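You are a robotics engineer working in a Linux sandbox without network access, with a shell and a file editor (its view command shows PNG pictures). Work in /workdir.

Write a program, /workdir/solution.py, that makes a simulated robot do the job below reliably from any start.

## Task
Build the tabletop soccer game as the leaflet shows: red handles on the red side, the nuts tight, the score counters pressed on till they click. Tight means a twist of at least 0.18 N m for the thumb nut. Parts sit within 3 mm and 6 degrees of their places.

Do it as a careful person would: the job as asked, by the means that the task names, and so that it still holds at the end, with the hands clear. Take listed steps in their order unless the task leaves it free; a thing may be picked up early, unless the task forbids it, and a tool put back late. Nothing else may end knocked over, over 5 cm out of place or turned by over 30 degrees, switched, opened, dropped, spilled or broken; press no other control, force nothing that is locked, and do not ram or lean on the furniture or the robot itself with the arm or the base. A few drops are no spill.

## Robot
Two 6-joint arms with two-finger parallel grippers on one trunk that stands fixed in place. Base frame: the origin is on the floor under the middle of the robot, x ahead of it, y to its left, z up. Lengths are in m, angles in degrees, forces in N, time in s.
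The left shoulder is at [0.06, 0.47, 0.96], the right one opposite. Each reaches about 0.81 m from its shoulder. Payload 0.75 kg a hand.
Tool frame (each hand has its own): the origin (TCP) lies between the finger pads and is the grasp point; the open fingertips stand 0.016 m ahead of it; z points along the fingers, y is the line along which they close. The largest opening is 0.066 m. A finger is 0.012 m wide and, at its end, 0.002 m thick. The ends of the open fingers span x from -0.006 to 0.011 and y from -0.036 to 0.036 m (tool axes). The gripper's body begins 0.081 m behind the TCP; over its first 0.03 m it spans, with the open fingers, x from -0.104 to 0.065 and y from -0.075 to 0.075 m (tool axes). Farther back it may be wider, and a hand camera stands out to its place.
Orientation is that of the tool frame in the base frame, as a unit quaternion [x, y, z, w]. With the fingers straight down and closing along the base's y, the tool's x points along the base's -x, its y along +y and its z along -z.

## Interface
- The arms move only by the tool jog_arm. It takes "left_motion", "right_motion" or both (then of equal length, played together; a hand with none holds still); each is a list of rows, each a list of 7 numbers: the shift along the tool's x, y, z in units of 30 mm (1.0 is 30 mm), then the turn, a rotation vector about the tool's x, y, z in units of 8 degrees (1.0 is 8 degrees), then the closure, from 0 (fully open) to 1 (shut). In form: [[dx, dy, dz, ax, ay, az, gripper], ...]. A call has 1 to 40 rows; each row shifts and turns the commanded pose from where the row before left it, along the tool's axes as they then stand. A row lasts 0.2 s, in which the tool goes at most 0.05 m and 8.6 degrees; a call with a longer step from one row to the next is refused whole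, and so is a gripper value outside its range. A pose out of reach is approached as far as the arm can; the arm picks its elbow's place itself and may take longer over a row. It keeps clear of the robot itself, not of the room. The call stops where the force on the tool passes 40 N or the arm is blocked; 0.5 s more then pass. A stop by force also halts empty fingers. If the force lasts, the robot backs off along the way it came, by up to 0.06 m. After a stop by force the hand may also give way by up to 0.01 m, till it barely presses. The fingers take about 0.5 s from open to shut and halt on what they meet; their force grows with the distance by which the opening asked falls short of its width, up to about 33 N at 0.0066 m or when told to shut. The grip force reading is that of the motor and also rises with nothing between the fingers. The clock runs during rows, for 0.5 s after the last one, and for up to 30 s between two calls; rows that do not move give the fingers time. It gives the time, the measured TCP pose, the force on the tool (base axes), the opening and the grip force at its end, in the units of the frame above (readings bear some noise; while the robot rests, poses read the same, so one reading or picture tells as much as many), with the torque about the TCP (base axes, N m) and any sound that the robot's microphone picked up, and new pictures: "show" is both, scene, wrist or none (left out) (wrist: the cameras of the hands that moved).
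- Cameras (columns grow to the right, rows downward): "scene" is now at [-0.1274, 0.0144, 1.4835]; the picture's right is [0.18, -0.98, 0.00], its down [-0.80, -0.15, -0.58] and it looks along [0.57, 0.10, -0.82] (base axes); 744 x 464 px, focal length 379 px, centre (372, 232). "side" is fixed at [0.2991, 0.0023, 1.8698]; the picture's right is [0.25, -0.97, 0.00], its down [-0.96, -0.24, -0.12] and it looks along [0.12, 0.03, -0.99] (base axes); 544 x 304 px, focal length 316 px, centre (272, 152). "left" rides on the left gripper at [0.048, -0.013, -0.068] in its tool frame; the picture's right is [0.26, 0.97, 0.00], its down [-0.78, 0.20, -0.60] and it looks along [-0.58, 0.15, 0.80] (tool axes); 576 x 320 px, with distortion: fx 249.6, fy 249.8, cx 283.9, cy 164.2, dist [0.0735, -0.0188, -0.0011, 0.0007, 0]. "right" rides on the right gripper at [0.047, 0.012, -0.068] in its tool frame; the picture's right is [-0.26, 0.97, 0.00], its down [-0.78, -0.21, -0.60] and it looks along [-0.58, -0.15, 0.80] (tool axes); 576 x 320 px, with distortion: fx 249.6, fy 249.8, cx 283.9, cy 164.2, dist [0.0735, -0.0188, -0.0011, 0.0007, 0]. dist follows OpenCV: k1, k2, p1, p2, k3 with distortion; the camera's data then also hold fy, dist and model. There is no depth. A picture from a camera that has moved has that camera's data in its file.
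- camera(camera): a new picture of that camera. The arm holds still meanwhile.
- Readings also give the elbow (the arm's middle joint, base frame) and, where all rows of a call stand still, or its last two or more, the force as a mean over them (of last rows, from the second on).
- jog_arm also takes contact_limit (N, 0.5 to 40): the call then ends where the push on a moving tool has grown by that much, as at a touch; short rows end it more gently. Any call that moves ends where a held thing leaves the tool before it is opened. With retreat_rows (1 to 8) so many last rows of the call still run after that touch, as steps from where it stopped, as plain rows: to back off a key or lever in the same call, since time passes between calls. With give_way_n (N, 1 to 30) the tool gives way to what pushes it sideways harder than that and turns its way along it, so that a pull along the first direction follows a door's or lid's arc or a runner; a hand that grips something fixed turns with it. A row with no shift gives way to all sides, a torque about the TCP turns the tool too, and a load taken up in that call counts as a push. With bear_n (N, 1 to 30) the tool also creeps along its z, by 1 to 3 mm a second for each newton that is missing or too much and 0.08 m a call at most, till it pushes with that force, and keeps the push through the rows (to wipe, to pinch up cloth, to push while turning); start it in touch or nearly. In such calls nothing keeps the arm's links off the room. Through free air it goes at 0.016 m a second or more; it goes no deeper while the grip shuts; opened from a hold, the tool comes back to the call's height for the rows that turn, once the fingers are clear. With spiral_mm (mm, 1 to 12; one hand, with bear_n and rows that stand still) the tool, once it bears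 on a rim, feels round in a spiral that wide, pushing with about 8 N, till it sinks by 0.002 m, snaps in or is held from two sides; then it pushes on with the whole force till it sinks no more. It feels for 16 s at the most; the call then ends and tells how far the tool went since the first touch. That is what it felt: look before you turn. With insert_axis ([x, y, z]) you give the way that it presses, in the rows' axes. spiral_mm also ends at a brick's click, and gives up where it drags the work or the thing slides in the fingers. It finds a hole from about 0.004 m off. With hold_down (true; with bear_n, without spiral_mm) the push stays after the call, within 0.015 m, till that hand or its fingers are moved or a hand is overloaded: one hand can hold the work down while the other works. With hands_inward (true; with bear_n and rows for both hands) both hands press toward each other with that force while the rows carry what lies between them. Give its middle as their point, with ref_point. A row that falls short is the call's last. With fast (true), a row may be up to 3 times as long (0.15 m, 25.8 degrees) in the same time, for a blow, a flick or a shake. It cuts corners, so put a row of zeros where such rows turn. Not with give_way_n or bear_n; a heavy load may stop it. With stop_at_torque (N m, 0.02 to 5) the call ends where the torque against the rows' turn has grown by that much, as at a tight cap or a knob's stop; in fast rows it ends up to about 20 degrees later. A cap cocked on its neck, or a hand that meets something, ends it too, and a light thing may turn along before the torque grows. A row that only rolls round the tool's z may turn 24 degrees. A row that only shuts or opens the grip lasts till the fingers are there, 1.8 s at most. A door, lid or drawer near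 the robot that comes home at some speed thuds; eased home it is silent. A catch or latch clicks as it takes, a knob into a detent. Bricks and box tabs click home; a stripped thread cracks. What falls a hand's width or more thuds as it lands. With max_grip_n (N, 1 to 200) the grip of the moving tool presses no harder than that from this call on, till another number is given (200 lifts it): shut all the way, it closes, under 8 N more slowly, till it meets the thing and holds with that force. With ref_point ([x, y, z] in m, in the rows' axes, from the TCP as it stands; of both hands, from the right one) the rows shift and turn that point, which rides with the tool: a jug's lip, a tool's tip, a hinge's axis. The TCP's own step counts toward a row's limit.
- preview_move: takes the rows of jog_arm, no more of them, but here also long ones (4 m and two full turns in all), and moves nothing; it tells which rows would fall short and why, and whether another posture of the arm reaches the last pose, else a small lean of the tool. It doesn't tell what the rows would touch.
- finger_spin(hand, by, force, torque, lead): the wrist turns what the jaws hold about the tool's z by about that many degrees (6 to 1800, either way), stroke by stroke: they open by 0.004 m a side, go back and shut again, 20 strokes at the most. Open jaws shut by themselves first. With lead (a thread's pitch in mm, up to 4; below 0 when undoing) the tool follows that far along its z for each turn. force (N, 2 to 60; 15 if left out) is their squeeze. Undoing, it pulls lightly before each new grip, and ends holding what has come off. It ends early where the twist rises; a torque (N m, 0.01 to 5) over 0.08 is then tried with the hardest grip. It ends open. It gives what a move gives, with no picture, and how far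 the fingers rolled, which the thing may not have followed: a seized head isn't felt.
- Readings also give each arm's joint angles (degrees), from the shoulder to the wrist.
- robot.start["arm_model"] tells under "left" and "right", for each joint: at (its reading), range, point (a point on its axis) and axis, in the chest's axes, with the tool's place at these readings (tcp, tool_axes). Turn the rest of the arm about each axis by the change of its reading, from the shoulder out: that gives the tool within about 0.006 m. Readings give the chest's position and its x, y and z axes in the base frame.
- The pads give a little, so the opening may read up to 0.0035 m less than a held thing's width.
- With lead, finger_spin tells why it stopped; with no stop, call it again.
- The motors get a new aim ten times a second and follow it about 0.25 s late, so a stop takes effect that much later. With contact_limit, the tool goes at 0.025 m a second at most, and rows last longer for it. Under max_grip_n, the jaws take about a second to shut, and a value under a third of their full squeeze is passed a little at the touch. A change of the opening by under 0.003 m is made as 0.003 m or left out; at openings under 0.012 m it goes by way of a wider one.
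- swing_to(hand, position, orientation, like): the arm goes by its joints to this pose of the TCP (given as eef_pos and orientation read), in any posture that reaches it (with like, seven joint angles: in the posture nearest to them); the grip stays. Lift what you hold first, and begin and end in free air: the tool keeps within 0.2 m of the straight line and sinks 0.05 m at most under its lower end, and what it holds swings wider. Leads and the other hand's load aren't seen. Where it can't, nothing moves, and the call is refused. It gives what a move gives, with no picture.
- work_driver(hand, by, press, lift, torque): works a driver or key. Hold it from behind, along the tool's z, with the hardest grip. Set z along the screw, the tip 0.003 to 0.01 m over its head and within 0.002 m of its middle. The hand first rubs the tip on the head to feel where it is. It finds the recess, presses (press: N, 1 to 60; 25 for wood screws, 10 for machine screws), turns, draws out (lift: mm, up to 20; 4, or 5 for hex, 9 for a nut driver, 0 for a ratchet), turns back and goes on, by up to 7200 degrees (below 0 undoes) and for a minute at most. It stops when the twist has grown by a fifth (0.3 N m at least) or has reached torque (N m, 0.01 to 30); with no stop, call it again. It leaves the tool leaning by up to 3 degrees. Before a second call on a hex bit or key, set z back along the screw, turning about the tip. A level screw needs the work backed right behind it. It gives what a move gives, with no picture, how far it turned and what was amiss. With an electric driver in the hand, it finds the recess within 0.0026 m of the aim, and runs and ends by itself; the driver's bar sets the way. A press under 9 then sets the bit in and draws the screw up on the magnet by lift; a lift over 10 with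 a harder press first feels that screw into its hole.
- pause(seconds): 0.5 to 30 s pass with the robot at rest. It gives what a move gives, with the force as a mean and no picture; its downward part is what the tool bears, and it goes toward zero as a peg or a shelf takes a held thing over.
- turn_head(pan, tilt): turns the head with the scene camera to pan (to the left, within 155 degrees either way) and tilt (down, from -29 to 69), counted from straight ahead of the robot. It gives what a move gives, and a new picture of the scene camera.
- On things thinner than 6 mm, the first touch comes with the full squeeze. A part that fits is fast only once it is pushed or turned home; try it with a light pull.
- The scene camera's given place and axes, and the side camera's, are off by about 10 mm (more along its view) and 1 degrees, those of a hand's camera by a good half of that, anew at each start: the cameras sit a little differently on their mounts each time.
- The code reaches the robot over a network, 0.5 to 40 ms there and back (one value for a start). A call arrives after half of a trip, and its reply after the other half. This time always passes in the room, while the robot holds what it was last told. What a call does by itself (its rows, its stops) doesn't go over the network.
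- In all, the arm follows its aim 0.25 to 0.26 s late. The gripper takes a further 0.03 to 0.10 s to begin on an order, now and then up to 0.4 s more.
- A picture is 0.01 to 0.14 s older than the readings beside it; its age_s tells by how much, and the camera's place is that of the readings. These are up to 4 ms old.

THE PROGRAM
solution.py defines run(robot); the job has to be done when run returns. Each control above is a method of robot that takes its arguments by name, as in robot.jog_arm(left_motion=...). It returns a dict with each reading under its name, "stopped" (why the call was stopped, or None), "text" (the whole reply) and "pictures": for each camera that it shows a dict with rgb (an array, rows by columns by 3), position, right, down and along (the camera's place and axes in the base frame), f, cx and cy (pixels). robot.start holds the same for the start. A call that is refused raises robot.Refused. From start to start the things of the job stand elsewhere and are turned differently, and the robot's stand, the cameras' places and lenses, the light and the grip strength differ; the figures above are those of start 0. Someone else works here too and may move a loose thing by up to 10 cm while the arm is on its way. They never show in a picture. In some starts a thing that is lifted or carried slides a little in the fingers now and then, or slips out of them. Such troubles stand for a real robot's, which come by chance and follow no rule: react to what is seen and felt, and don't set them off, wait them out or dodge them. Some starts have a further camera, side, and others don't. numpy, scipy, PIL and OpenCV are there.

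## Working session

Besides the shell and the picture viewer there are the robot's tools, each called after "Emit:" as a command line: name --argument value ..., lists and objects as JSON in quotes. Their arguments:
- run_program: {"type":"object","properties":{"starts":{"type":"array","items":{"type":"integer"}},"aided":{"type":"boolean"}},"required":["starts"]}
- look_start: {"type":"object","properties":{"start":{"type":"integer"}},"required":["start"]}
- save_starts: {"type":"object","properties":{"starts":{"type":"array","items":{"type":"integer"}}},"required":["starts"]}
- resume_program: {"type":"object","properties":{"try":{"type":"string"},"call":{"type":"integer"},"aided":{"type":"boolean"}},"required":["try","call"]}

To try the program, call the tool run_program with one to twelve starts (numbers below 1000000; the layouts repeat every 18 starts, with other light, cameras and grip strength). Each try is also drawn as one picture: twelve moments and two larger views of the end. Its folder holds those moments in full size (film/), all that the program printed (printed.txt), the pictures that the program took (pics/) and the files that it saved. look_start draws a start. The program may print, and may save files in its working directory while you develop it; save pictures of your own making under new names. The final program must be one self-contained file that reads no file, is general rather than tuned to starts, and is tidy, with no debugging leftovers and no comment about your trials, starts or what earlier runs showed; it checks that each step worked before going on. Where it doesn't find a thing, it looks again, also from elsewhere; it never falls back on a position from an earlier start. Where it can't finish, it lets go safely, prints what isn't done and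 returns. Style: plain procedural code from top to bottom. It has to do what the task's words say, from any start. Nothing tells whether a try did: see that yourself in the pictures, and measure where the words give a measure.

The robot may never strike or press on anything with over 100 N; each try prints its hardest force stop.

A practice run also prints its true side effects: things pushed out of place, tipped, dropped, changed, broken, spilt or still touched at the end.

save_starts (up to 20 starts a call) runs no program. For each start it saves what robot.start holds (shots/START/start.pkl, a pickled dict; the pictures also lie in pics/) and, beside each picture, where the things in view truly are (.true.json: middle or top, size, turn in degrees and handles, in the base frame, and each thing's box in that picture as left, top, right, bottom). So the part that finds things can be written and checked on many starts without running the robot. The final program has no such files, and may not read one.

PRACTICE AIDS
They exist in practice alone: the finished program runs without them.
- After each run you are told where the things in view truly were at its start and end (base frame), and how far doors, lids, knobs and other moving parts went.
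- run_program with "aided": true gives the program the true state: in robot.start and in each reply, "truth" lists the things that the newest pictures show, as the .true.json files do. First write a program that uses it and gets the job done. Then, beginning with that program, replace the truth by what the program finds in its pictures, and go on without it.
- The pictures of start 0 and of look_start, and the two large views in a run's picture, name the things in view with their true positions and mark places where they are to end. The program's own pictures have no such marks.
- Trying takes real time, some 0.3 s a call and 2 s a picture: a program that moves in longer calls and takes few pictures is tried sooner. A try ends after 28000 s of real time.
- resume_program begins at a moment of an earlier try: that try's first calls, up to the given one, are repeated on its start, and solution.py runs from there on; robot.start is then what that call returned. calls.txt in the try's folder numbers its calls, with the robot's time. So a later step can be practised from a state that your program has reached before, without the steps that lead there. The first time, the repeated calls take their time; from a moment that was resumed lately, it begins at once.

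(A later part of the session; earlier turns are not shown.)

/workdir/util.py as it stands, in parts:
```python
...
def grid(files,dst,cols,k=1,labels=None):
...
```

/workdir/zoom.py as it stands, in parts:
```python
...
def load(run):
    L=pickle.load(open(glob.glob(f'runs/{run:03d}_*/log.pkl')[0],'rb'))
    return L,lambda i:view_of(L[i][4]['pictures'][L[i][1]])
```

```bash
cd /workdir; cat geo.py; cat shapefit.py; cat b2.py; cat f1.py; cat zoom.py util.py truth.py
```

```text
import numpy as np, cv2
from scipy.spatial import ConvexHull
from scipy.spatial.transform import Rotation as Rot
def pose(p=(0,0,0),R=None):
    T=np.eye(4); T[:3,3]=p
    if R is not None: T[:3,:3]=R
    return T
def rot(axis,deg):
    if isinstance(axis,str): axis=np.eye(3)['xyz'.index(axis)]
    return cv2.Rodrigues(np.asarray(axis,float)/np.linalg.norm(axis)*np.radians(deg))[0]
def inv(T): return pose(-T[:3,:3].T@T[:3,3],T[:3,:3].T)
def app(T,p): return np.asarray(p)@T[:3,:3].T+T[:3,3]
def twist(x): return pose(x[:3],cv2.Rodrigues(np.asarray(x[3:6],float))[0])
def block(x0,x1,y0,y1,z0,z1): return np.array([[x,y,z] for x in (x0,x1) for y in (y0,y1) for z in (z0,z1)],float)
def prism(poly,axis,a,b):
    return np.array([np.insert(np.array(p,float),axis,t) for p in poly for t in (a,b)])
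def lathe(profile,axis=2,at=(0,0,0),n=16):
    a=np.arange(n)*2*np.pi/n
    return np.array([np.insert([r*np.cos(t),r*np.sin(t)],axis,h) for h,r in profile for t in a])+at
def make_model(pieces,step=2.0):
    planes=[];first=[];labels=[];E=[];verts=[];base=0
    for k,(lab,v) in enumerate(pieces):
        v=np.asarray(v,float)/1000
        hull=ConvexHull(v)
        eq,face=np.unique(np.round(hull.equations,7)+0.0,axis=0,return_inverse=True); face=face.ravel()
        first.append(len(planes)); planes+=list(eq); labels.append(lab); verts.append(v[hull.vertices])
        for s,nb in enumerate(hull.neighbors):
            for j,t in enumerate(nb):
                n1,n2=eq[face[s],:3],eq[face[t],:3]
                if t>s and n1@n2<0.9999:
                    a,b=v[np.delete(hull.simplices[s],j)]
                    L=np.linalg.norm(b-a)
                    if L<0.0005: continue
                    n=max(1,int(round(L*1000/step)))
                    for u in (np.arange(n)+.5)/n: E.append(np.r_[a+(b-a)*u,(b-a)/L,n1,n2,k,np.delete(hull.simplices[s],j)+base,u])
        base+=len(v)
    E=np.array(E)
    return dict(planes=np.array(planes),first=np.array(first),labels=np.array(labels),verts=verts,p=E[:,:3],t=E[:,3:6],n1=E[:,6:9],n2=E[:,9:12],piece=E[:,12].astype(int),ab=E[:,13:15].astype(int),u=E[:,15])
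def cast(m,o,d):
    P=m['planes'].astype(np.float32)
    den=P[:,:3]@d.T.astype(np.float32); den[np.abs(den)<1e-9]=1e-9
    t=(-(P[:,:3]@o+P[:,3]).astype(np.float32))[:,None]/den
    tin=np.where(den<0,t,-np.inf)
    a=np.maximum.reduceat(tin,m['first']); b=np.minimum.reduceat(np.where(den>0,t,np.inf),m['first'])
    a=np.where((a<=b)&(a>0),a,np.inf)
    k=a.argmin(0); depth=a.min(0)
    owner=np.searchsorted(m['first'],np.arange(len(P)),'right')-1
    f=np.where(owner[:,None]==k,tin,-np.inf).argmax(0)
    return depth,np.where(np.isfinite(depth),k,-1),P[f,:3]
_maps={}
def view_of(pic):
    K=np.array([[pic['f'],0,pic['cx']],[0,pic.get('fy',pic['f']),pic['cy']],[0,0,1.]])
    im=pic['rgb']
    if 'dist' in pic:
        mx,my=cv2.initUndistortRectifyMap(K,np.array(pic['dist']),None,K,im.shape[1::-1],cv2.CV_32F)
        im=cv2.remap(im,mx,my,cv2.INTER_CUBIC)
        ok=(mx>1)&(my>1)&(mx<im.shape[1]-2)&(my<im.shape[0]-2)
    else: ok=np.ones(im.shape[:2],bool)
    u,_,vt=np.linalg.svd(np.c_[pic['right'],pic['down'],pic['along']])
    return dict(K=K,rgb=im,ok=ok,T=pose(pic['position'],u@vt),f=im.astype(np.float32))
def proj(K,p): return p[...,:2]/p[...,2:]*K[[0,1],[0,1]]+K[:2,2]
def rays(K,uv):
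    uv=np.asarray(uv,float)
    return np.concatenate([(uv-K[:2,2])/K[[0,1],[0,1]],np.ones(uv.shape[:-1]+(1,))],-1)
def edges(m,C,K,shape,most=700):
    """C: model in camera."""
    o=inv(C)[:3,3]
    v=m['p']-o
    f1=(m['n1']*v).sum(1)<0; f2=(m['n2']*v).sum(1)<0
    sharp=(m['n1']*m['n2']).sum(1)<0.8
    pc=app(C,m['p'])
    i=np.flatnonzero(((f1!=f2)|(f1&sharp))&(pc[:,2]>0.02))
    uv=proj(K,pc[i])
    k=(uv[:,0]>3)&(uv[:,1]>3)&(uv[:,0]<shape[1]-4)&(uv[:,1]<shape[0]-4)
    i=i[k]
    if len(i)>most*2: i=i[np.linspace(0,len(i)-1,most*2).astype(int)]
    if not len(i): return i,np.zeros((0,2)),np.zeros((0,2)),None,None
    uv=proj(K,pc[i])
    t=proj(K,pc[i]+m['t'][i]@C[:3,:3].T*1e-4)-uv
    n=np.c_[-t[:,1],t[:,0]]/(np.linalg.norm(t,axis=1)[:,None]+1e-12)
    da,ka,na=cast(m,o,rays(K,uv-.25*n)@C[:3,:3]); db,kb,nb=cast(m,o,rays(K,uv+.25*n)@C[:3,:3])
    z=pc[i,2]
    la=np.where(ka<0,'',m['labels'][ka]); lb=np.where(kb<0,'',m['labels'][kb])
    with np.errstate(invalid='ignore'):
        k=(np.abs(np.minimum(da,db)-z)<0.001+0.006*z)&((la!=lb)|((na*nb).sum(1)<0.8))
    return i[k],uv[k],n[k],la[k],lb[k]
def sample(im,uv):
    uv=uv.astype(np.float32)
    return cv2.remap(im,uv[...,0],uv[...,1],cv2.INTER_LINEAR,borderMode=cv2.BORDER_REPLICATE)
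def find_edges(v,uv,n,R):
    s=np.arange(-R-1,R+1.01,.5)
    t=np.c_[n[:,1],-n[:,0]]
    P=sum(sample(v['f'],uv[:,None]+s[None,:,None]*n[:,None]+a*t[:,None]) for a in (-1,0,1))/3
    g=np.linalg.norm(P[:,4:]-P[:,:-4],axis=2); s=s[2:-2]
    peak=np.zeros_like(g,bool); peak[:,1:-1]=(g[:,1:-1]>=g[:,:-2])&(g[:,1:-1]>g[:,2:])
    sc=np.where(peak&(g>10),np.sqrt(g)*np.exp(-.5*(s/R*1.5)**2),0)
    j=sc.argmax(1).clip(1,len(s)-2); r=np.arange(len(j))
    a,b,c=g[r,j-1],g[r,j],g[r,j+1]
    off=s[j]+.25*(a-c)/np.minimum(a-2*b+c,-1e-6)
    return off,np.where(sc.max(1)>0,np.minimum(b/30,1),0)
def draw(v,items,k=3,flip=True,crop=None):
    im=cv2.resize(v['rgb'][:,:,::-1],None,fx=k,fy=k,interpolation=cv2.INTER_CUBIC)
    for m,C in items:
        i,uv,n,_,_=edges(m,C,v['K'],v['rgb'].shape,5000)
        for p in (uv+.5)*k-.5: cv2.circle(im,tuple(int(x*16) for x in p),12,(255,0,255),-1,cv2.LINE_AA,4)
    if flip: im=im[::-1,::-1].copy()
    if crop: im=im[crop[1]*k:crop[3]*k,crop[0]*k:crop[2]*k].copy()
    return im
from zoom import *
from scipy import ndimage
def finger_mask(v):
    f=cv2.GaussianBlur(v['f'],(0,0),1)
    sat=(f.max(2)-f.min(2))
    d=((f.max(2)<110)&(sat<18))|~v['ok']
    d=cv2.morphologyEx(d.astype(np.uint8),cv2.MORPH_OPEN,np.ones((9,9)))
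    return cv2.dilate(d,np.ones((7,7)))>0
def shape_fit(build,P,free,views,Cs,ranges,prior=None,verbose=True,sig=3.0):
    """views: list of view dicts (with 'hide'), Cs: model-in-camera."""
    P=dict(P); P0=dict(P); Cs=[c.copy() for c in Cs]; nf=len(free); N=nf+6*len(views)
    allv=lambda P:np.vstack([np.asarray(v,float) for l,v in build(**P)])/1000
    for R,usefree in ranges:
        m=make_model(build(**P)); V0=allv(P)
        dV=[(allv({**P,k:P[k]+.01})-V0)/.01 for k in free]
        rowsJ=[];rowsr=[];rowsw=[];cnt=[]
        for vi,(v,C) in enumerate(zip(views,Cs)):
            i,uv,n,la,lb=edges(m,C,v['K'],v['rgb'].shape,900)
            k=~v['hide'][uv[:,1].round().astype(int),uv[:,0].round().astype(int)]
            i,uv,n=i[k],uv[k],n[k]
            off,w=find_edges(v,uv,n,R)
            pc=app(C,m['p'][i]); f=v['K'][0,0]
            g=np.c_[n*f/pc[:,2:],-(n*pc[:,:2]).sum(1)*f/pc[:,2]**2]
            J=np.zeros((len(i),N))
            J[:,nf+6*vi:nf+6*vi+6]=np.c_[g,np.cross(pc,g)]/1000
            if usefree:
                for a,d in enumerate(dV):
                    u=m['u'][i,None]; dp=d[m['ab'][i,0]]*(1-u)+d[m['ab'][i,1]]*u
                    J[:,a]=((dp@C[:3,:3].T)*g).sum(1)
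            rowsJ.append(J);rowsr.append(off);rowsw.append(w);cnt.append(len(i))
        J=np.vstack(rowsJ);r=np.concatenate(rowsr);w0=np.concatenate(rowsw)
        x=np.zeros(N); lam=np.r_[np.ones(nf)/sig**2,np.tile([1e-3]*3+[1e-4]*3,len(views))]
        b0=np.r_[[P0[k]-P[k] for k in free],np.zeros(N-nf)] if usefree else np.zeros(N)
        for c in (R,R*.6,R*.35,R*.25):
            w=w0/(1+((r-J@x)/max(c,.4))**2)**2
            H=J.T@(J*w[:,None])+np.diag(lam)
            x=np.linalg.solve(H,J.T@(w*r)+lam*b0)
        for a,k in enumerate(free): P[k]+=x[a]
        Cs=[twist(x[nf+6*vi:nf+6*vi+6]/1000)@C for vi,C in enumerate(Cs)]
    if verbose:
        res=np.abs(r-J@x); e=np.cumsum([0]+cnt)
        print('inliers',[f'{((res<.7)&(w0>0))[a:b].mean():.2f}/{b-a}' for a,b in zip(e,e[1:])])
        sd=np.sqrt(np.diag(np.linalg.inv(H)))
        print(', '.join(f'{k}={P[k]:.2f}({sd[a]*.5:.2f})' for a,k in enumerate(free)))
    return P,Cs
from shapefit import *
def box(tb,H,xo,xi,yo,yi,yg,xs,ys,xa,ya,s1,s2,sw,sb,st,sc,rc,zs,zs0,xst,lw,xb,zt,rs,g0,g1,gy):
    o=[('brown',block(-xb,xb,-yo+.01,yo-.01,0,tb)),('green',block(-xi,xi,-yi,yi,tb-1,tb+.05))]
    o.append(('line',block(-lw/2,lw/2,-yi,yi,tb,tb+.1)))
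    for s,c in ((1,'blue'),(-1,'red')):
        o.append(('line',block(s*xa,s*xi,-ya,ya,tb,tb+.1)))
        o.append((c,block(s*(xa+lw),s*(xi-lw),-ya+lw,ya-lw,tb,tb+.15)))
        o.append(('yellow',block(-xo,xo,s*yi,s*yo,tb,sb)))
        o.append((c,block(-xst,xst,s*yi+s,s*(yo+.1),zs0,zs)))
        e=[-xo,-s2,-s1,s1,s2,xo]
        for k in range(5):
            a,b=e[k]+sw*(k>0),e[k+1]-sw*(k<4)
            o.append(('yellow',prism([(a,sb-1),(a,H-sc),(a+st*(k>0),H),(b-st*(k<4),H),(b,H-sc),(b,sb-1)],1,s*yi,s*yo)))
        for t in (1,-1):
            o.append(('yellow',block(s*xi,s*xo,t*gy,t*(yi+1),tb,H)))
            o.append(('yellow',block(s*xi,s*g0,t*yg,t*(gy+1),tb,H)))
            o.append(('yellow',block(s*g1,s*xo,t*yg,t*(gy+1),tb,H)))
            o.append(('steel',lathe([(H-1,rs),(zt-1,rs),(zt,rs-1)],at=(s*xs,t*ys,0),n=12)))
    return o
P=dict(tb=9,H=68,xo=137,xi=125,yo=87,yi=75,yg=36,xs=125,ys=81,xa=88,ya=35,s1=32,s2=96,sw=4,sb=53,st=3.5,sc=5,rc=22,zs=41,zs0=13,xst=133,lw=1.5,xb=167,zt=89,rs=3,g0=128,g1=134,gy=41)
if __name__=='__main__':
    L,V=load(4)
    B=pose([.543,.033,.74],rot('z',-99))
    ids=[2,3,4,5,6,7,8,9]
    vs=[V(i) for i in ids]
    for v in vs: v['hide']=finger_mask(v)
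    D=twist(np.r_[-.0155,0,.005,np.radians([.6,1.5,-3.35])])
    Cs=[D@inv(v['T'])@B for v in vs]
    _,Cs=shape_fit(box,P,[],vs,Cs,[(12,0),(10,0),(8,0),(6,0),(4,0),(3,0)])
    free=[k for k in P if k not in ('xb','rc','zt')]
    P,Cs=shape_fit(box,P,free,vs,Cs,[(4,1),(3,1),(3,1),(2,1),(2,1),(2,1)])
    for v,C in zip(vs,Cs):
        D=C@inv(B)@v['T']; print(np.round(D[:3,3]*1000,1),np.round(np.degrees(cv2.Rodrigues(D[:3,:3])[0].ravel()),2))
    m=make_model(box(**P))
    grid([draw(vs[k],[(m,Cs[k])],3,crop=(100,100,420,320)) for k in (2,3,5,7)],'v/a.png',2)
    pickle.dump((P,ids,Cs),open('box4.pkl','wb'))
from zoom import *
import probe_lib as pl
from scipy.optimize import least_squares
L,V=load(6)
data=[]
for i in [37,38,39,40,41,46,47,48,49,50]:
    h=L[i][1]; r=L[i][4]; v=V(i); G=inv(pl.read(r,h))@v['T']
    g=cv2.GaussianBlur(v['f'].mean(2),(0,0),.5)
    m=(cv2.resize(g,None,fx=4,fy=4,interpolation=cv2.INTER_CUBIC)<(105 if h=='right' else 165)).astype(np.uint8)
    c=np.vstack([x[:,0] for x in cv2.findContours(m,cv2.RETR_LIST,cv2.CHAIN_APPROX_NONE)[0] if len(x)>900])[::3]
    c=(c+.5)/4-.5; print(i,len(c),end=' ')
    data.append((h,r[h+'_opening'],G,v,c))
names=dict(x0=-6,x1=6,t0=2,X0=-8,X1=17,T=10,Yi=1,y0=0)
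def wedge(P,w,s):
    v=[[P['x0'],P['y0'],16],[P['x1'],P['y0'],16],[P['x0'],P['t0'],16],[P['x1'],P['t0'],16],[P['X0'],P['Yi'],-20],[P['X1'],P['Yi'],-20],[P['X0'],P['T'],-20],[P['X1'],P['T'],-20]]
    return (np.array(v,float)/1000+[0,w/2,0])*[1,s,1]
def sdist(poly,p):
    H=cv2.convexHull(poly.astype(np.float32),returnPoints=False).ravel(); a=poly[H]; b=np.roll(a,-1,0)
    n=np.c_[b[:,1]-a[:,1],a[:,0]-b[:,0]]; n/=np.linalg.norm(n,axis=1)[:,None]
    n*=-np.sign(((poly.mean(0)-a)*n).sum(1))[:,None]
    return ((p[:,None]-a)*n).sum(2).max(1)
def polys(x,d):
    P=dict(zip(names,x[12:])); h,w,G,v,c=d
    y=x[:6] if h=='right' else x[6:12]
    G0=[q[2] for q in data if q[0]==h][0]
    C=inv(pose(G0[:3,3]+y[:3]/1000,cv2.Rodrigues(np.radians(y[3:]))[0]@G0[:3,:3]))
    return [proj(v['K'],app(C,wedge(P,w,s))) for s in (1,-1)]
x=np.r_[np.zeros(12),list(names.values())]
# coarse: tips
tp={0:[(364.7,103.3),(194.7,144)],2:[(318.7,114.7),(233,135)],5:[(373.3,146),(221.3,108.7)],7:[(338.7,138),(261.3,118.7)]}
def f0(y):
    z=np.r_[y[:3],0,0,0,y[3:],0,0,0,x[12:]]
    return np.concatenate([polys(z,data[j])[k][1]-t[k] for j,t in tp.items() for k in (0,1)])
y=least_squares(f0,np.zeros(6),loss='soft_l1').x; print(y,np.abs(f0(y)).round(1))
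x[:3]=y[:3];x[6:9]=y[3:]
for thr in (12,8,4,2,1.5,1,1):
    sel=[]
    for d in data:
        ps=polys(x,d); o=[]
        for k,p in enumerate(ps):
            c=d[4]; o.append(c[(np.abs(sdist(p,c))<thr)&(np.linalg.norm(c-p[1],axis=1)<(85 if thr<5 else 45))&(sdist(ps[1-k],c)>3)])
        sel.append(o)
    def f(x): return np.concatenate([sdist(p,c) for d,o in zip(data,sel) for p,c in zip(polys(x,d),o)]+[x[3:6]*8,x[9:12]*8,x[:3]*.1,x[6:9]*.1,[(x[12]+x[13])*10]])
    x=least_squares(lambda x:np.r_[np.arcsinh(f(x)[:-13]*2)/2,f(x)[-13:]],x).x
    print(x[:12],dict(zip(names,x[12:].round(2).tolist())),f(x).std(),len(f(x)))
ims=[]
for k in (0,2,5,7):
    d=data[k]; im=cv2.resize(d[3]['rgb'][:,:,::-1],None,fx=3,fy=3,interpolation=cv2.INTER_CUBIC)
    im=(255*(im/255)**.6).astype(np.uint8)
    for p in polys(x,d):
        p=((p+.5)*3-.5).round().astype(int)
        for a,b in [(0,1),(2,3),(0,2),(1,3),(0,4),(1,5),(2,6),(3,7),(4,5),(5,7),(6,7),(4,6)]: cv2.line(im,tuple(p[a]),tuple(p[b]),(255,0,255),1,cv2.LINE_AA)
    ims.append(im[250:750,450:1250].copy())
grid(ims,'v/a.png',2)
import sys
from util import *
from geo import *
def zoom(v,crop,k):
    im=v['rgb'][::-1,::-1,::-1][crop[1]:crop[3],crop[0]:crop[2]]
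    im=cv2.resize(im,None,fx=k,fy=k,interpolation=cv2.INTER_CUBIC)
    for x in range(crop[0],crop[2]):
        if x%20==0: cv2.line(im,(int((x-crop[0]+.5)*k),0),(int((x-crop[0]+.5)*k),8),(0,255,255)); cv2.putText(im,str(x),(int((x-crop[0])*k)-10,20),0,.4,(0,255,255))
    for y in range(crop[1],crop[3]):
        if y%20==0: cv2.line(im,(0,int((y-crop[1]+.5)*k)),(8,int((y-crop[1]+.5)*k)),(0,255,255)); cv2.putText(im,str(y),(10,int((y-crop[1])*k)+5),0,.4,(0,255,255))
    return im
def load(run):
    L=pickle.load(open(glob.glob(f'runs/{run:03d}_*/log.pkl')[0],'rb'))
    return L,lambda i:view_of(L[i][4]['pictures'][L[i][1]])
import cv2, numpy as np, json, glob, pickle
def up(src, dst, k=2, crop=None):
    im=cv2.imread(src)
    if crop: im=im[crop[1]:crop[3],crop[0]:crop[2]]
    cv2.imwrite(dst, cv2.resize(im,None,fx=k,fy=k,interpolation=cv2.INTER_CUBIC))
def grid(files,dst,cols,k=1,labels=None):
    ims=[cv2.imread(f) if isinstance(f,str) else f for f in files]
    ims=[cv2.resize(i,None,fx=k,fy=k,interpolation=cv2.INTER_CUBIC if k>1 else cv2.INTER_AREA) for i in ims]
    h=max(i.shape[0] for i in ims); w=max(i.shape[1] for i in ims)
    rows=(len(ims)+cols-1)//cols
    out=np.zeros((rows*h,cols*w,3),np.uint8)
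    for n,i in enumerate(ims):
        if labels: cv2.putText(i,str(labels[n]),(4,16),cv2.FONT_HERSHEY_SIMPLEX,0.55,(0,255,255),1,cv2.LINE_AA)
        out[n//cols*h:n//cols*h+i.shape[0], n%cols*w:n%cols*w+i.shape[1]]=i
    cv2.imwrite(dst,out)
import json,glob
def truth(i):
    out={}
    for f in sorted(glob.glob(f'shots/{i}/pics/*.true.json')):
        for t in json.load(open(f))['things']:
            out[(t['name'],tuple(t['centre']))]=t
    return sorted(out.values(),key=lambda t:t['name'])
if __name__=='__main__':
    import collections
    by=collections.defaultdict(list)
    for i in range(18):
        for t in truth(i):
            by[t['name']].append((i,t))
    for n,l in by.items():
        print(n,l[0][1]['size'], set(k for i,t in l for k in t)-{'name','centre','size','yaw','tilt','foot_top_z','box'})
        print('  '+' | '.join(f"{i}: {t['centre'][0]*1000:.0f},{t['centre'][1]*1000:.0f},{t['centre'][2]*1000:.0f} y{t['yaw']:.0f} t{t['tilt']}" for i,t in l))
```

View /workdir/start0/pics/000_scene.png

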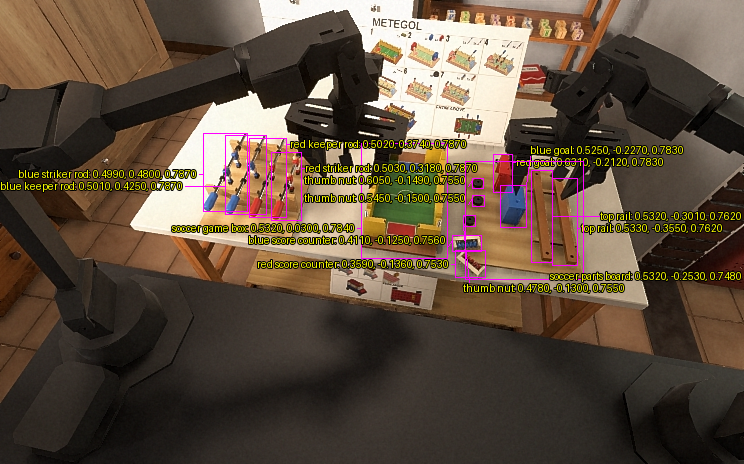

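```bash
cd /workdir; python3 truth.py; ls runs runs/004*; cat main.py; cat runs/004*/calls.txt | head -50
```

```text
blue goal [0.038, 0.08, 0.071] set()
  0: 525,-227,783 y-89 t0 | 1: 468,-272,783 y22 t0 | 2: 557,-154,783 y176 t0 | 3: 438,-259,783 y-99 t0 | 4: 491,-291,783 y-78 t0 | 5: 429,-174,783 y-90 t0 | 6: 411,-136,783 y-97 t0 | 7: 409,-162,783 y-56 t0 | 8: 486,-267,783 y-171 t0 | 9: 529,-174,783 y-90 t0 | 10: 505,-280,783 y137 t0 | 11: 478,-270,783 y-89 t0 | 12: 499,-249,783 y-9 t0 | 13: 529,-224,783 y-90 t0 | 14: 429,-226,783 y99 t0 | 15: 486,-266,783 y43 t0 | 16: 428,-243,783 y-79 t0 | 17: 531,-224,783 y-88 t0
blue keeper rod [0.021, 0.265, 0.062] set()
  0: 501,425,787 y-88 t11 | 1: 453,371,787 y-86 t11 | 2: 496,449,787 y-78 t11 | 3: 504,400,787 y-83 t11 | 4: 461,399,787 y-81 t11 | 5: 400,482,787 y-88 t11 | 6: 512,548,787 y-85 t11 | 7: 452,499,787 y-104 t11 | 8: 489,387,787 y-91 t11 | 9: 551,485,787 y-81 t11 | 10: 512,378,787 y-91 t11 | 11: 512,372,787 y-91 t11 | 12: 498,398,787 y-95 t11 | 13: 498,452,787 y-90 t11 | 14: 421,426,787 y-99 t11 | 15: 477,390,787 y-99 t11 | 16: 461,457,787 y-89 t11 | 17: 532,429,787 y-98 t11
blue score counter [0.016, 0.06, 0.028] set()
  0: 411,-125,756 y127 t94 | 1: 311,-283,754 y-157 t98 | 2: 386,-262,756 y-45 t90 | 3: 340,-254,756 y135 t90 | 4: 361,-266,762 y-90 t0 | 5: 298,-140,756 y-84 t90 | 6: 317,-126,755 y161 t99 | 7: 303,-165,756 y89 t90 | 8: 397,-237,756 y80 t90 | 9: 432,-146,756 y43 t90 | 10: 372,-254,756 y175 t90 | 11: 363,-257,756 y-35 t90 | 12: 315,-283,755 y-174 t64 | 13: 415,-222,762 y-90 t0 | 14: 291,-231,756 y-7 t90 | 15: 374,-307,756 y101 t90 | 16: 289,-245,756 y-164 t90 | 17: 377,-258,756 y-177 t90
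blue striker rod [0.021, 0.265, 0.062] set()
  0: 499,480,787 y-88 t0 | 1: 406,467,775 y96 t16 | 2: 398,567,748 y86 t87 | 3: 498,454,787 y-83 t0 | 4: 453,454,787 y-81 t0 | 5: 399,537,787 y-88 t0 | 6: 507,603,787 y-85 t0 | 7: 465,553,787 y-104 t0 | 8: 490,443,787 y-91 t0 | 9: 543,539,787 y-81 t0 | 10: 596,476,774 y-63 t13 | 11: 513,427,787 y-91 t0 | 12: 502,453,787 y-95 t0 | 13: 498,507,787 y-90 t0 | 14: 430,480,787 y-99 t0 | 15: 486,445,787 y-99 t0 | 16: 460,512,787 y-89 t0 | 17: 540,484,787 y-98 t0
red goal [0.038, 0.08, 0.071] set()
  0: 631,-212,783 y84 t0 | 1: 606,-265,783 y170 t0 | 2: 646,-217,783 y-179 t0 | 3: 593,-274,783 y-90 t0 | 4: 622,-265,783 y-59 t0 | 5: 618,-179,781 y84 t8 | 6: 602,-115,783 y124 t0 | 7: 612,-167,781 y97 t8 | 8: 593,-274,783 y-90 t0 | 9: 660,-176,783 y83 t0 | 10: 643,-274,783 y-90 t0 | 11: 592,-268,783 y-89 t0 | 12: 590,-241,783 y-84 t0 | 13: 645,-207,783 y35 t0 | 14: 533,-221,783 y-18 t0 | 15: 621,-299,783 y-82 t0 | 16: 540,-222,783 y-79 t0 | 17: 614,-217,783 y-6 t0
red keeper rod [0.021, 0.265, 0.062] set()
  0: 502,374,787 y-88 t11 | 1: 457,320,787 y-86 t11 | 2: 507,398,787 y-78 t11 | 3: 511,349,787 y-83 t11 | 4: 469,348,787 y-81 t11 | 5: 402,430,787 y-88 t11 | 6: 516,497,787 y-85 t11 | 7: 440,449,787 y-104 t11 | 8: 488,336,787 y-91 t11 | 9: 559,434,787 y-81 t11 | 10: 511,326,787 y-91 t11 | 11: 512,320,787 y-91 t11 | 12: 494,347,787 y-95 t11 | 13: 498,400,787 y-90 t11 | 14: 413,375,787 y-99 t11 | 15: 469,339,787 y-99 t11 | 16: 463,406,787 y-89 t11 | 17: 525,378,787 y-98 t11
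red score counter [0.016, 0.06, 0.028] set()
  0: 359,-136,753 y-179 t81 | 1: 333,-161,753 y90 t81 | 2: 406,-156,756 y83 t90 | 3: 363,-180,756 y113 t90 | 4: 362,-169,756 y27 t95 | 5: 402,-213,756 y66 t90 | 6: 338,-62,756 y177 t90 | 7: 285,-100,756 y-147 t90 | 8: 365,-200,762 y-90 t0 | 9: 364,-113,754 y169 t80 | 10: 422,-194,756 y-85 t90 | 11: 376,-167,756 y109 t100 | 12: 335,-181,756 y127 t90 | 13: 366,-145,755 y163 t101 | 14: 351,-126,756 y101 t90 | 15: 317,-238,755 y-160 t99 | 16: 367,-172,756 y-38 t90 | 17: 417,-119,754 y114 t90
red striker rod [0.021, 0.265, 0.062] set()
  0: 503,318,787 y-88 t0 | 1: 460,265,787 y-86 t0 | 2: 518,344,787 y-78 t0 | 3: 517,294,787 y-83 t0 | 4: 478,294,787 y-81 t0 | 5: 404,375,787 y-88 t0 | 6: 521,442,787 y-85 t0 | 7: 427,395,787 y-104 t0 | 8: 487,281,787 y-91 t0 | 9: 567,379,787 y-81 t0 | 10: 510,271,787 y-91 t0 | 11: 511,265,787 y-91 t0 | 12: 489,292,787 y-95 t0 | 13: 498,345,787 y-90 t0 | 14: 404,320,787 y-99 t0 | 15: 415,252,753 y85 t107 | 16: 464,351,787 y-89 t0 | 17: 517,324,787 y-98 t0
soccer game box [0.334, 0.174, 0.089] set()
  0: 532,30,784 y1 t0 | 1: 482,33,784 y-90 t0 | 2: 459,100,784 y-169 t0 | 3: 485,32,784 y-4 t0 | 4: 525,40,784 y-86 t0 | 5: 450,147,784 y-85 t0 | 6: 474,193,784 y-85 t0 | 7: 473,131,784 y-94 t0 | 8: 482,22,784 y154 t0 | 9: 515,130,784 y-96 t0 | 10: 543,33,784 y-99 t0 | 11: 469,32,784 y-176 t0 | 12: 483,64,784 y9 t0 | 13: 533,122,784 y-145 t0 | 14: 445,80,784 y-90 t0 | 15: 487,-2,784 y-168 t0 | 16: 417,79,784 y173 t0 | 17: 557,76,784 y-91 t0
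soccer parts board [0.26, 0.33, 0.016] set()
  0: 532,-253,748 y-89 t0 | 1: 485,-300,748 y-90 t0 | 3: 485,-300,748 y-90 t0 | 4: 480,-295,748 y-90 t0 | 5: 435,-200,748 y-90 t0 | 6: 485,-150,748 y-90 t0 | 7: 435,-200,748 y-90 t0 | 8: 485,-300,748 y-90 t0 | 9: 535,-200,748 y-90 t0 | 10: 535,-300,748 y-90 t0 | 11: 485,-296,748 y-89 t0 | 13: 535,-250,748 y-90 t0 | 14: 435,-250,748 y-90 t0 | 15: 485,-300,748 y-90 t0 | 16: 438,-268,748 y-79 t0
thumb nut [0.027, 0.027, 0.015] set()
  0: 704,-211,751 y-79 t42 | 0: 605,-149,755 y-89 t0 | 0: 545,-150,755 y-89 t0 | 0: 478,-130,755 y53 t0 | 1: 383,-281,755 y178 t0 | 1: 560,-197,755 y-90 t0 | 1: 390,-198,755 y-8 t0 | 1: 652,-117,747 y164 t0 | 2: 641,-123,755 y-101 t0 | 2: 372,-216,755 y-134 t0 | 2: 366,-310,755 y-101 t0 | 2: 328,-112,751 y6 t39 | 3: 575,-178,755 y-173 t0 | 3: 659,-322,751 y-105 t37 | 3: 495,-162,752 y18 t43 | 3: 428,-176,755 y-114 t0 | 4: 613,-176,755 y83 t0 | 4: 550,-174,755 y85 t0 | 4: 496,-192,755 y-90 t0 | 4: 436,-191,755 y-90 t0 | 5: 586,-73,755 y92 t0 | 5: 590,-124,755 y159 t0 | 5: 445,-127,755 y2 t0 | 5: 520,-74,755 y55 t0 | 6: 630,-24,755 y171 t0 | 6: 658,-194,751 y57 t43 | 6: 500,-47,755 y-90 t0 | 6: 443,-72,755 y56 t0 | 7: 595,-99,755 y57 t0 | 7: 508,-165,755 y-17 t0 | 7: 454,-74,755 y77 t0 | 7: 523,-75,755 y-112 t0 | 8: 620,-197,755 y-90 t0 | 8: 311,-251,749 y-27 t15 | 8: 448,-178,755 y114 t0 | 8: 566,-225,755 y-18 t0 | 9: 658,-76,755 y40 t0 | 9: 610,-97,755 y-90 t0 | 9: 550,-97,755 y-90 t0 | 9: 494,-86,755 y5 t0 | 10: 706,-220,752 y-15 t49 | 10: 603,-204,755 y-135 t0 | 10: 363,-342,751 y-78 t42 | 10: 482,-202,755 y158 t0 | 11: 618,-191,755 y-89 t0 | 11: 311,-188,752 y81 t48 | 11: 498,-193,755 y-89 t0 | 11: 560,-212,755 y161 t0 | 12: 609,-162,755 y-84 t0 | 12: 469,-168,755 y-103 t0 | 12: 440,-247,755 y-2 t0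 | 12: 374,-283,755 y-33 t0 | 13: 693,-113,752 y27 t46 | 13: 536,-155,755 y-14 t0 | 13: 434,-185,755 y7 t0 | 13: 641,-311,755 y92 t0 | 14: 570,-147,755 y-90 t0 | 14: 510,-147,755 y-90 t0 | 14: 610,-303,749 y-121 t14 | 14: 335,-195,755 y-98 t0 | 15: 641,-203,755 y37 t0 | 15: 560,-197,755 y-90 t0 | 15: 384,-176,755 y-166 t0 | 15: 404,-230,755 y3 t0 | 16: 350,-279,755 y102 t0 | 16: 539,-133,755 y131 t0 | 16: 447,-174,755 y-20 t0 | 16: 272,-323,751 y-122 t38 | 17: 681,-250,755 y-132 t0 | 17: 678,-108,752 y97 t43 | 17: 697,-165,755 y-18 t0 | 17: 586,-141,755 y-4 t0
top rail [0.278, 0.02, 0.012] set()
  0: 532,-301,762 y1 t0 | 0: 533,-355,762 y1 t0 | 1: 465,-353,762 y177 t0 | 1: 485,-402,762 y0 t0 | 2: 625,-295,757 y173 t5 | 2: 496,-380,757 y12 t6 | 3: 485,-348,762 y0 t0 | 3: 520,-414,762 y-170 t0 | 4: 480,-343,762 y0 t0 | 4: 479,-397,762 y0 t0 | 5: 435,-248,762 y0 t0 | 5: 526,-323,761 y165 t6 | 6: 485,-198,762 y0 t0 | 6: 513,-297,750 y3 t90 | 7: 435,-248,762 y0 t0 | 7: 503,-303,762 y-4 t3 | 8: 485,-348,762 y0 t0 | 8: 515,-411,762 y176 t0 | 9: 535,-248,762 y0 t0 | 9: 553,-338,757 y15 t5 | 10: 535,-348,762 y0 t0 | 10: 535,-402,762 y0 t0 | 11: 595,-338,760 y177 t6 | 11: 437,-419,760 y-9 t4 | 12: 490,-325,762 y6 t0 | 12: 495,-379,762 y6 t0 | 13: 472,-292,762 y-1 t0 | 13: 556,-357,762 y4 t0 | 14: 435,-298,762 y0 t0 | 14: 435,-352,762 y0 t0 | 15: 485,-348,762 y0 t0 | 15: 485,-402,762 y0 t0 | 16: 481,-310,762 y-162 t0 | 16: 537,-356,762 y12 t0 | 17: 539,-298,762 y2 t0 | 17: 585,-366,762 y6 t0
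rod rack [0.23, 0.3, 0.064] set()
  2: 505,424,772 y-78 t0 | 12: 499,372,772 y-95 t0
runs:
002_start1
003_start1
004_start10
005_start14
006_start14

runs/004_start10:
calls.txt
film
film.png
log.pkl
pics
printed.txt
solution.py
def run(robot):
    a=P(robot)
    a.swing('left',[0.3,0.55,1.05],tool(0))
    print(a.r['text'][-400:])
    a.swing('right',[0.3,-0.5,1.05],tool(0))
    rng=np.random.default_rng(0)
    B=thing(robot.start,'soccer game box')[0]['centre']
    for h,s in (('right',1),('left',-1)):
        n=0
        while n<16:
            tw=s*rng.uniform(0,100); R=tool(tw+rng.uniform(-110,110),rng.uniform(0,40),tw)
            T=a.viewpose(h,[B[0],B[1]-s*rng.uniform(0,.08),.77],rng.uniform(.22,.3),R,(-.05,0,1))
            q=ik(h,T)
            if not okq(q) or T[2,3]<.92 or q[4]<22: continue
            q0=ik(h,a.cmd[h])
            path=[fk(h,q0+(q-q0)*u)[:3,3] for u in np.linspace(0,1,20)]
            if min(p[2] for p in path)<.91 or max(p[0] for p in path)>.58: continue
            a.go(h,T[:3,3],R,quiet=True); n+=1
        a.go(h,[.35,-s*.4,1.05],tool(0),show=None)
    # fingers
    for h,s in (('right',1),('left',-1)):
        a.go(h,[.56,-s*.40,.93],tool(s*30,30,s*30),show=None) if s<0 else a.go(h,[.62,-.25,.93],tool(20,30,20),show=None)
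        if s<0: a.go(h,[.66,.42,.86],tool(0,25,0),show=None)
        for g in (0,.25,.5,.75,1,0):
            a.line(h,[0,0,0],g=g,hold=3)
        a.go(h,[.35,-s*.4,1.05],tool(0),show=None)
    h='right'
    a.go(h,[.42,-.1,.95],tool(45,10,45),show=None)
    for i in range(3): a.r=robot.pause(seconds=2); a.rep('pause',h)
    for d in ([0,0,-1],[0,0,1],[1,0,0],[-1,0,0],[0,1,0],[0,-1,0]):
        for i in range(8): a.line(h,np.array(d)*.003,show=None,quiet=True)
    a.go(h,[.35,-.4,1.05],tool(0),show=None)
    a.save()
1 3.8 s jog_arm
2 5.9 s jog_arm
3 7.8 s jog_arm
4 9.4 s jog_arm
5 11.1 s jog_arm
6 13.1 s jog_arm
7 14.6 s jog_arm
8 17.1 s jog_arm
9 19.1 s jog_arm
10 20.6 s jog_arm
11 22.8 s jog_arm
12 25.1 s jog_arm
13 27.0 s jog_arm
14 29.6 s jog_arm
15 31.7 s jog_arm
16 33.1 s jog_arm
17 33.9 s jog_arm
18 34.6 s jog_arm
19 36.6 s jog_arm
20 38.4 s jog_arm
21 39.1 s jog_arm
22 41.3 s jog_arm
23 43.4 s jog_arm
24 46.0 s jog_arm
25 47.7 s jog_arm
26 50.1 s jog_arm
27 52.6 s jog_arm
28 54.9 s jog_arm
29 57.7 s jog_arm
30 60.6 s jog_arm
31 63.1 s jog_arm
32 65.7 s jog_arm
33 68.4 s jog_arm
34 70.6 s jog_arm
35 72.9 s jog_arm
36 76.4 s jog_arm
37 77.5 s turn_head
```

```bash
cd /workdir; rm -f v/*.png; cat > t.py <<'E'
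from zoom import *
L,V=load(4)
ids=[12,13,14,18,20,21,22,24]
grid([V(i)['rgb'][::-1,::-1,::-1].copy() for i in ids],'v/a.png',2,1.5,labels=ids)
ids=[27,28,29,30,31,32,33,5]
grid([V(i)['rgb'][::-1,::-1,::-1].copy() for i in ids],'v/b.png',2,1.5,labels=ids)
E
python3 t.py
```

```text
(no output)
```

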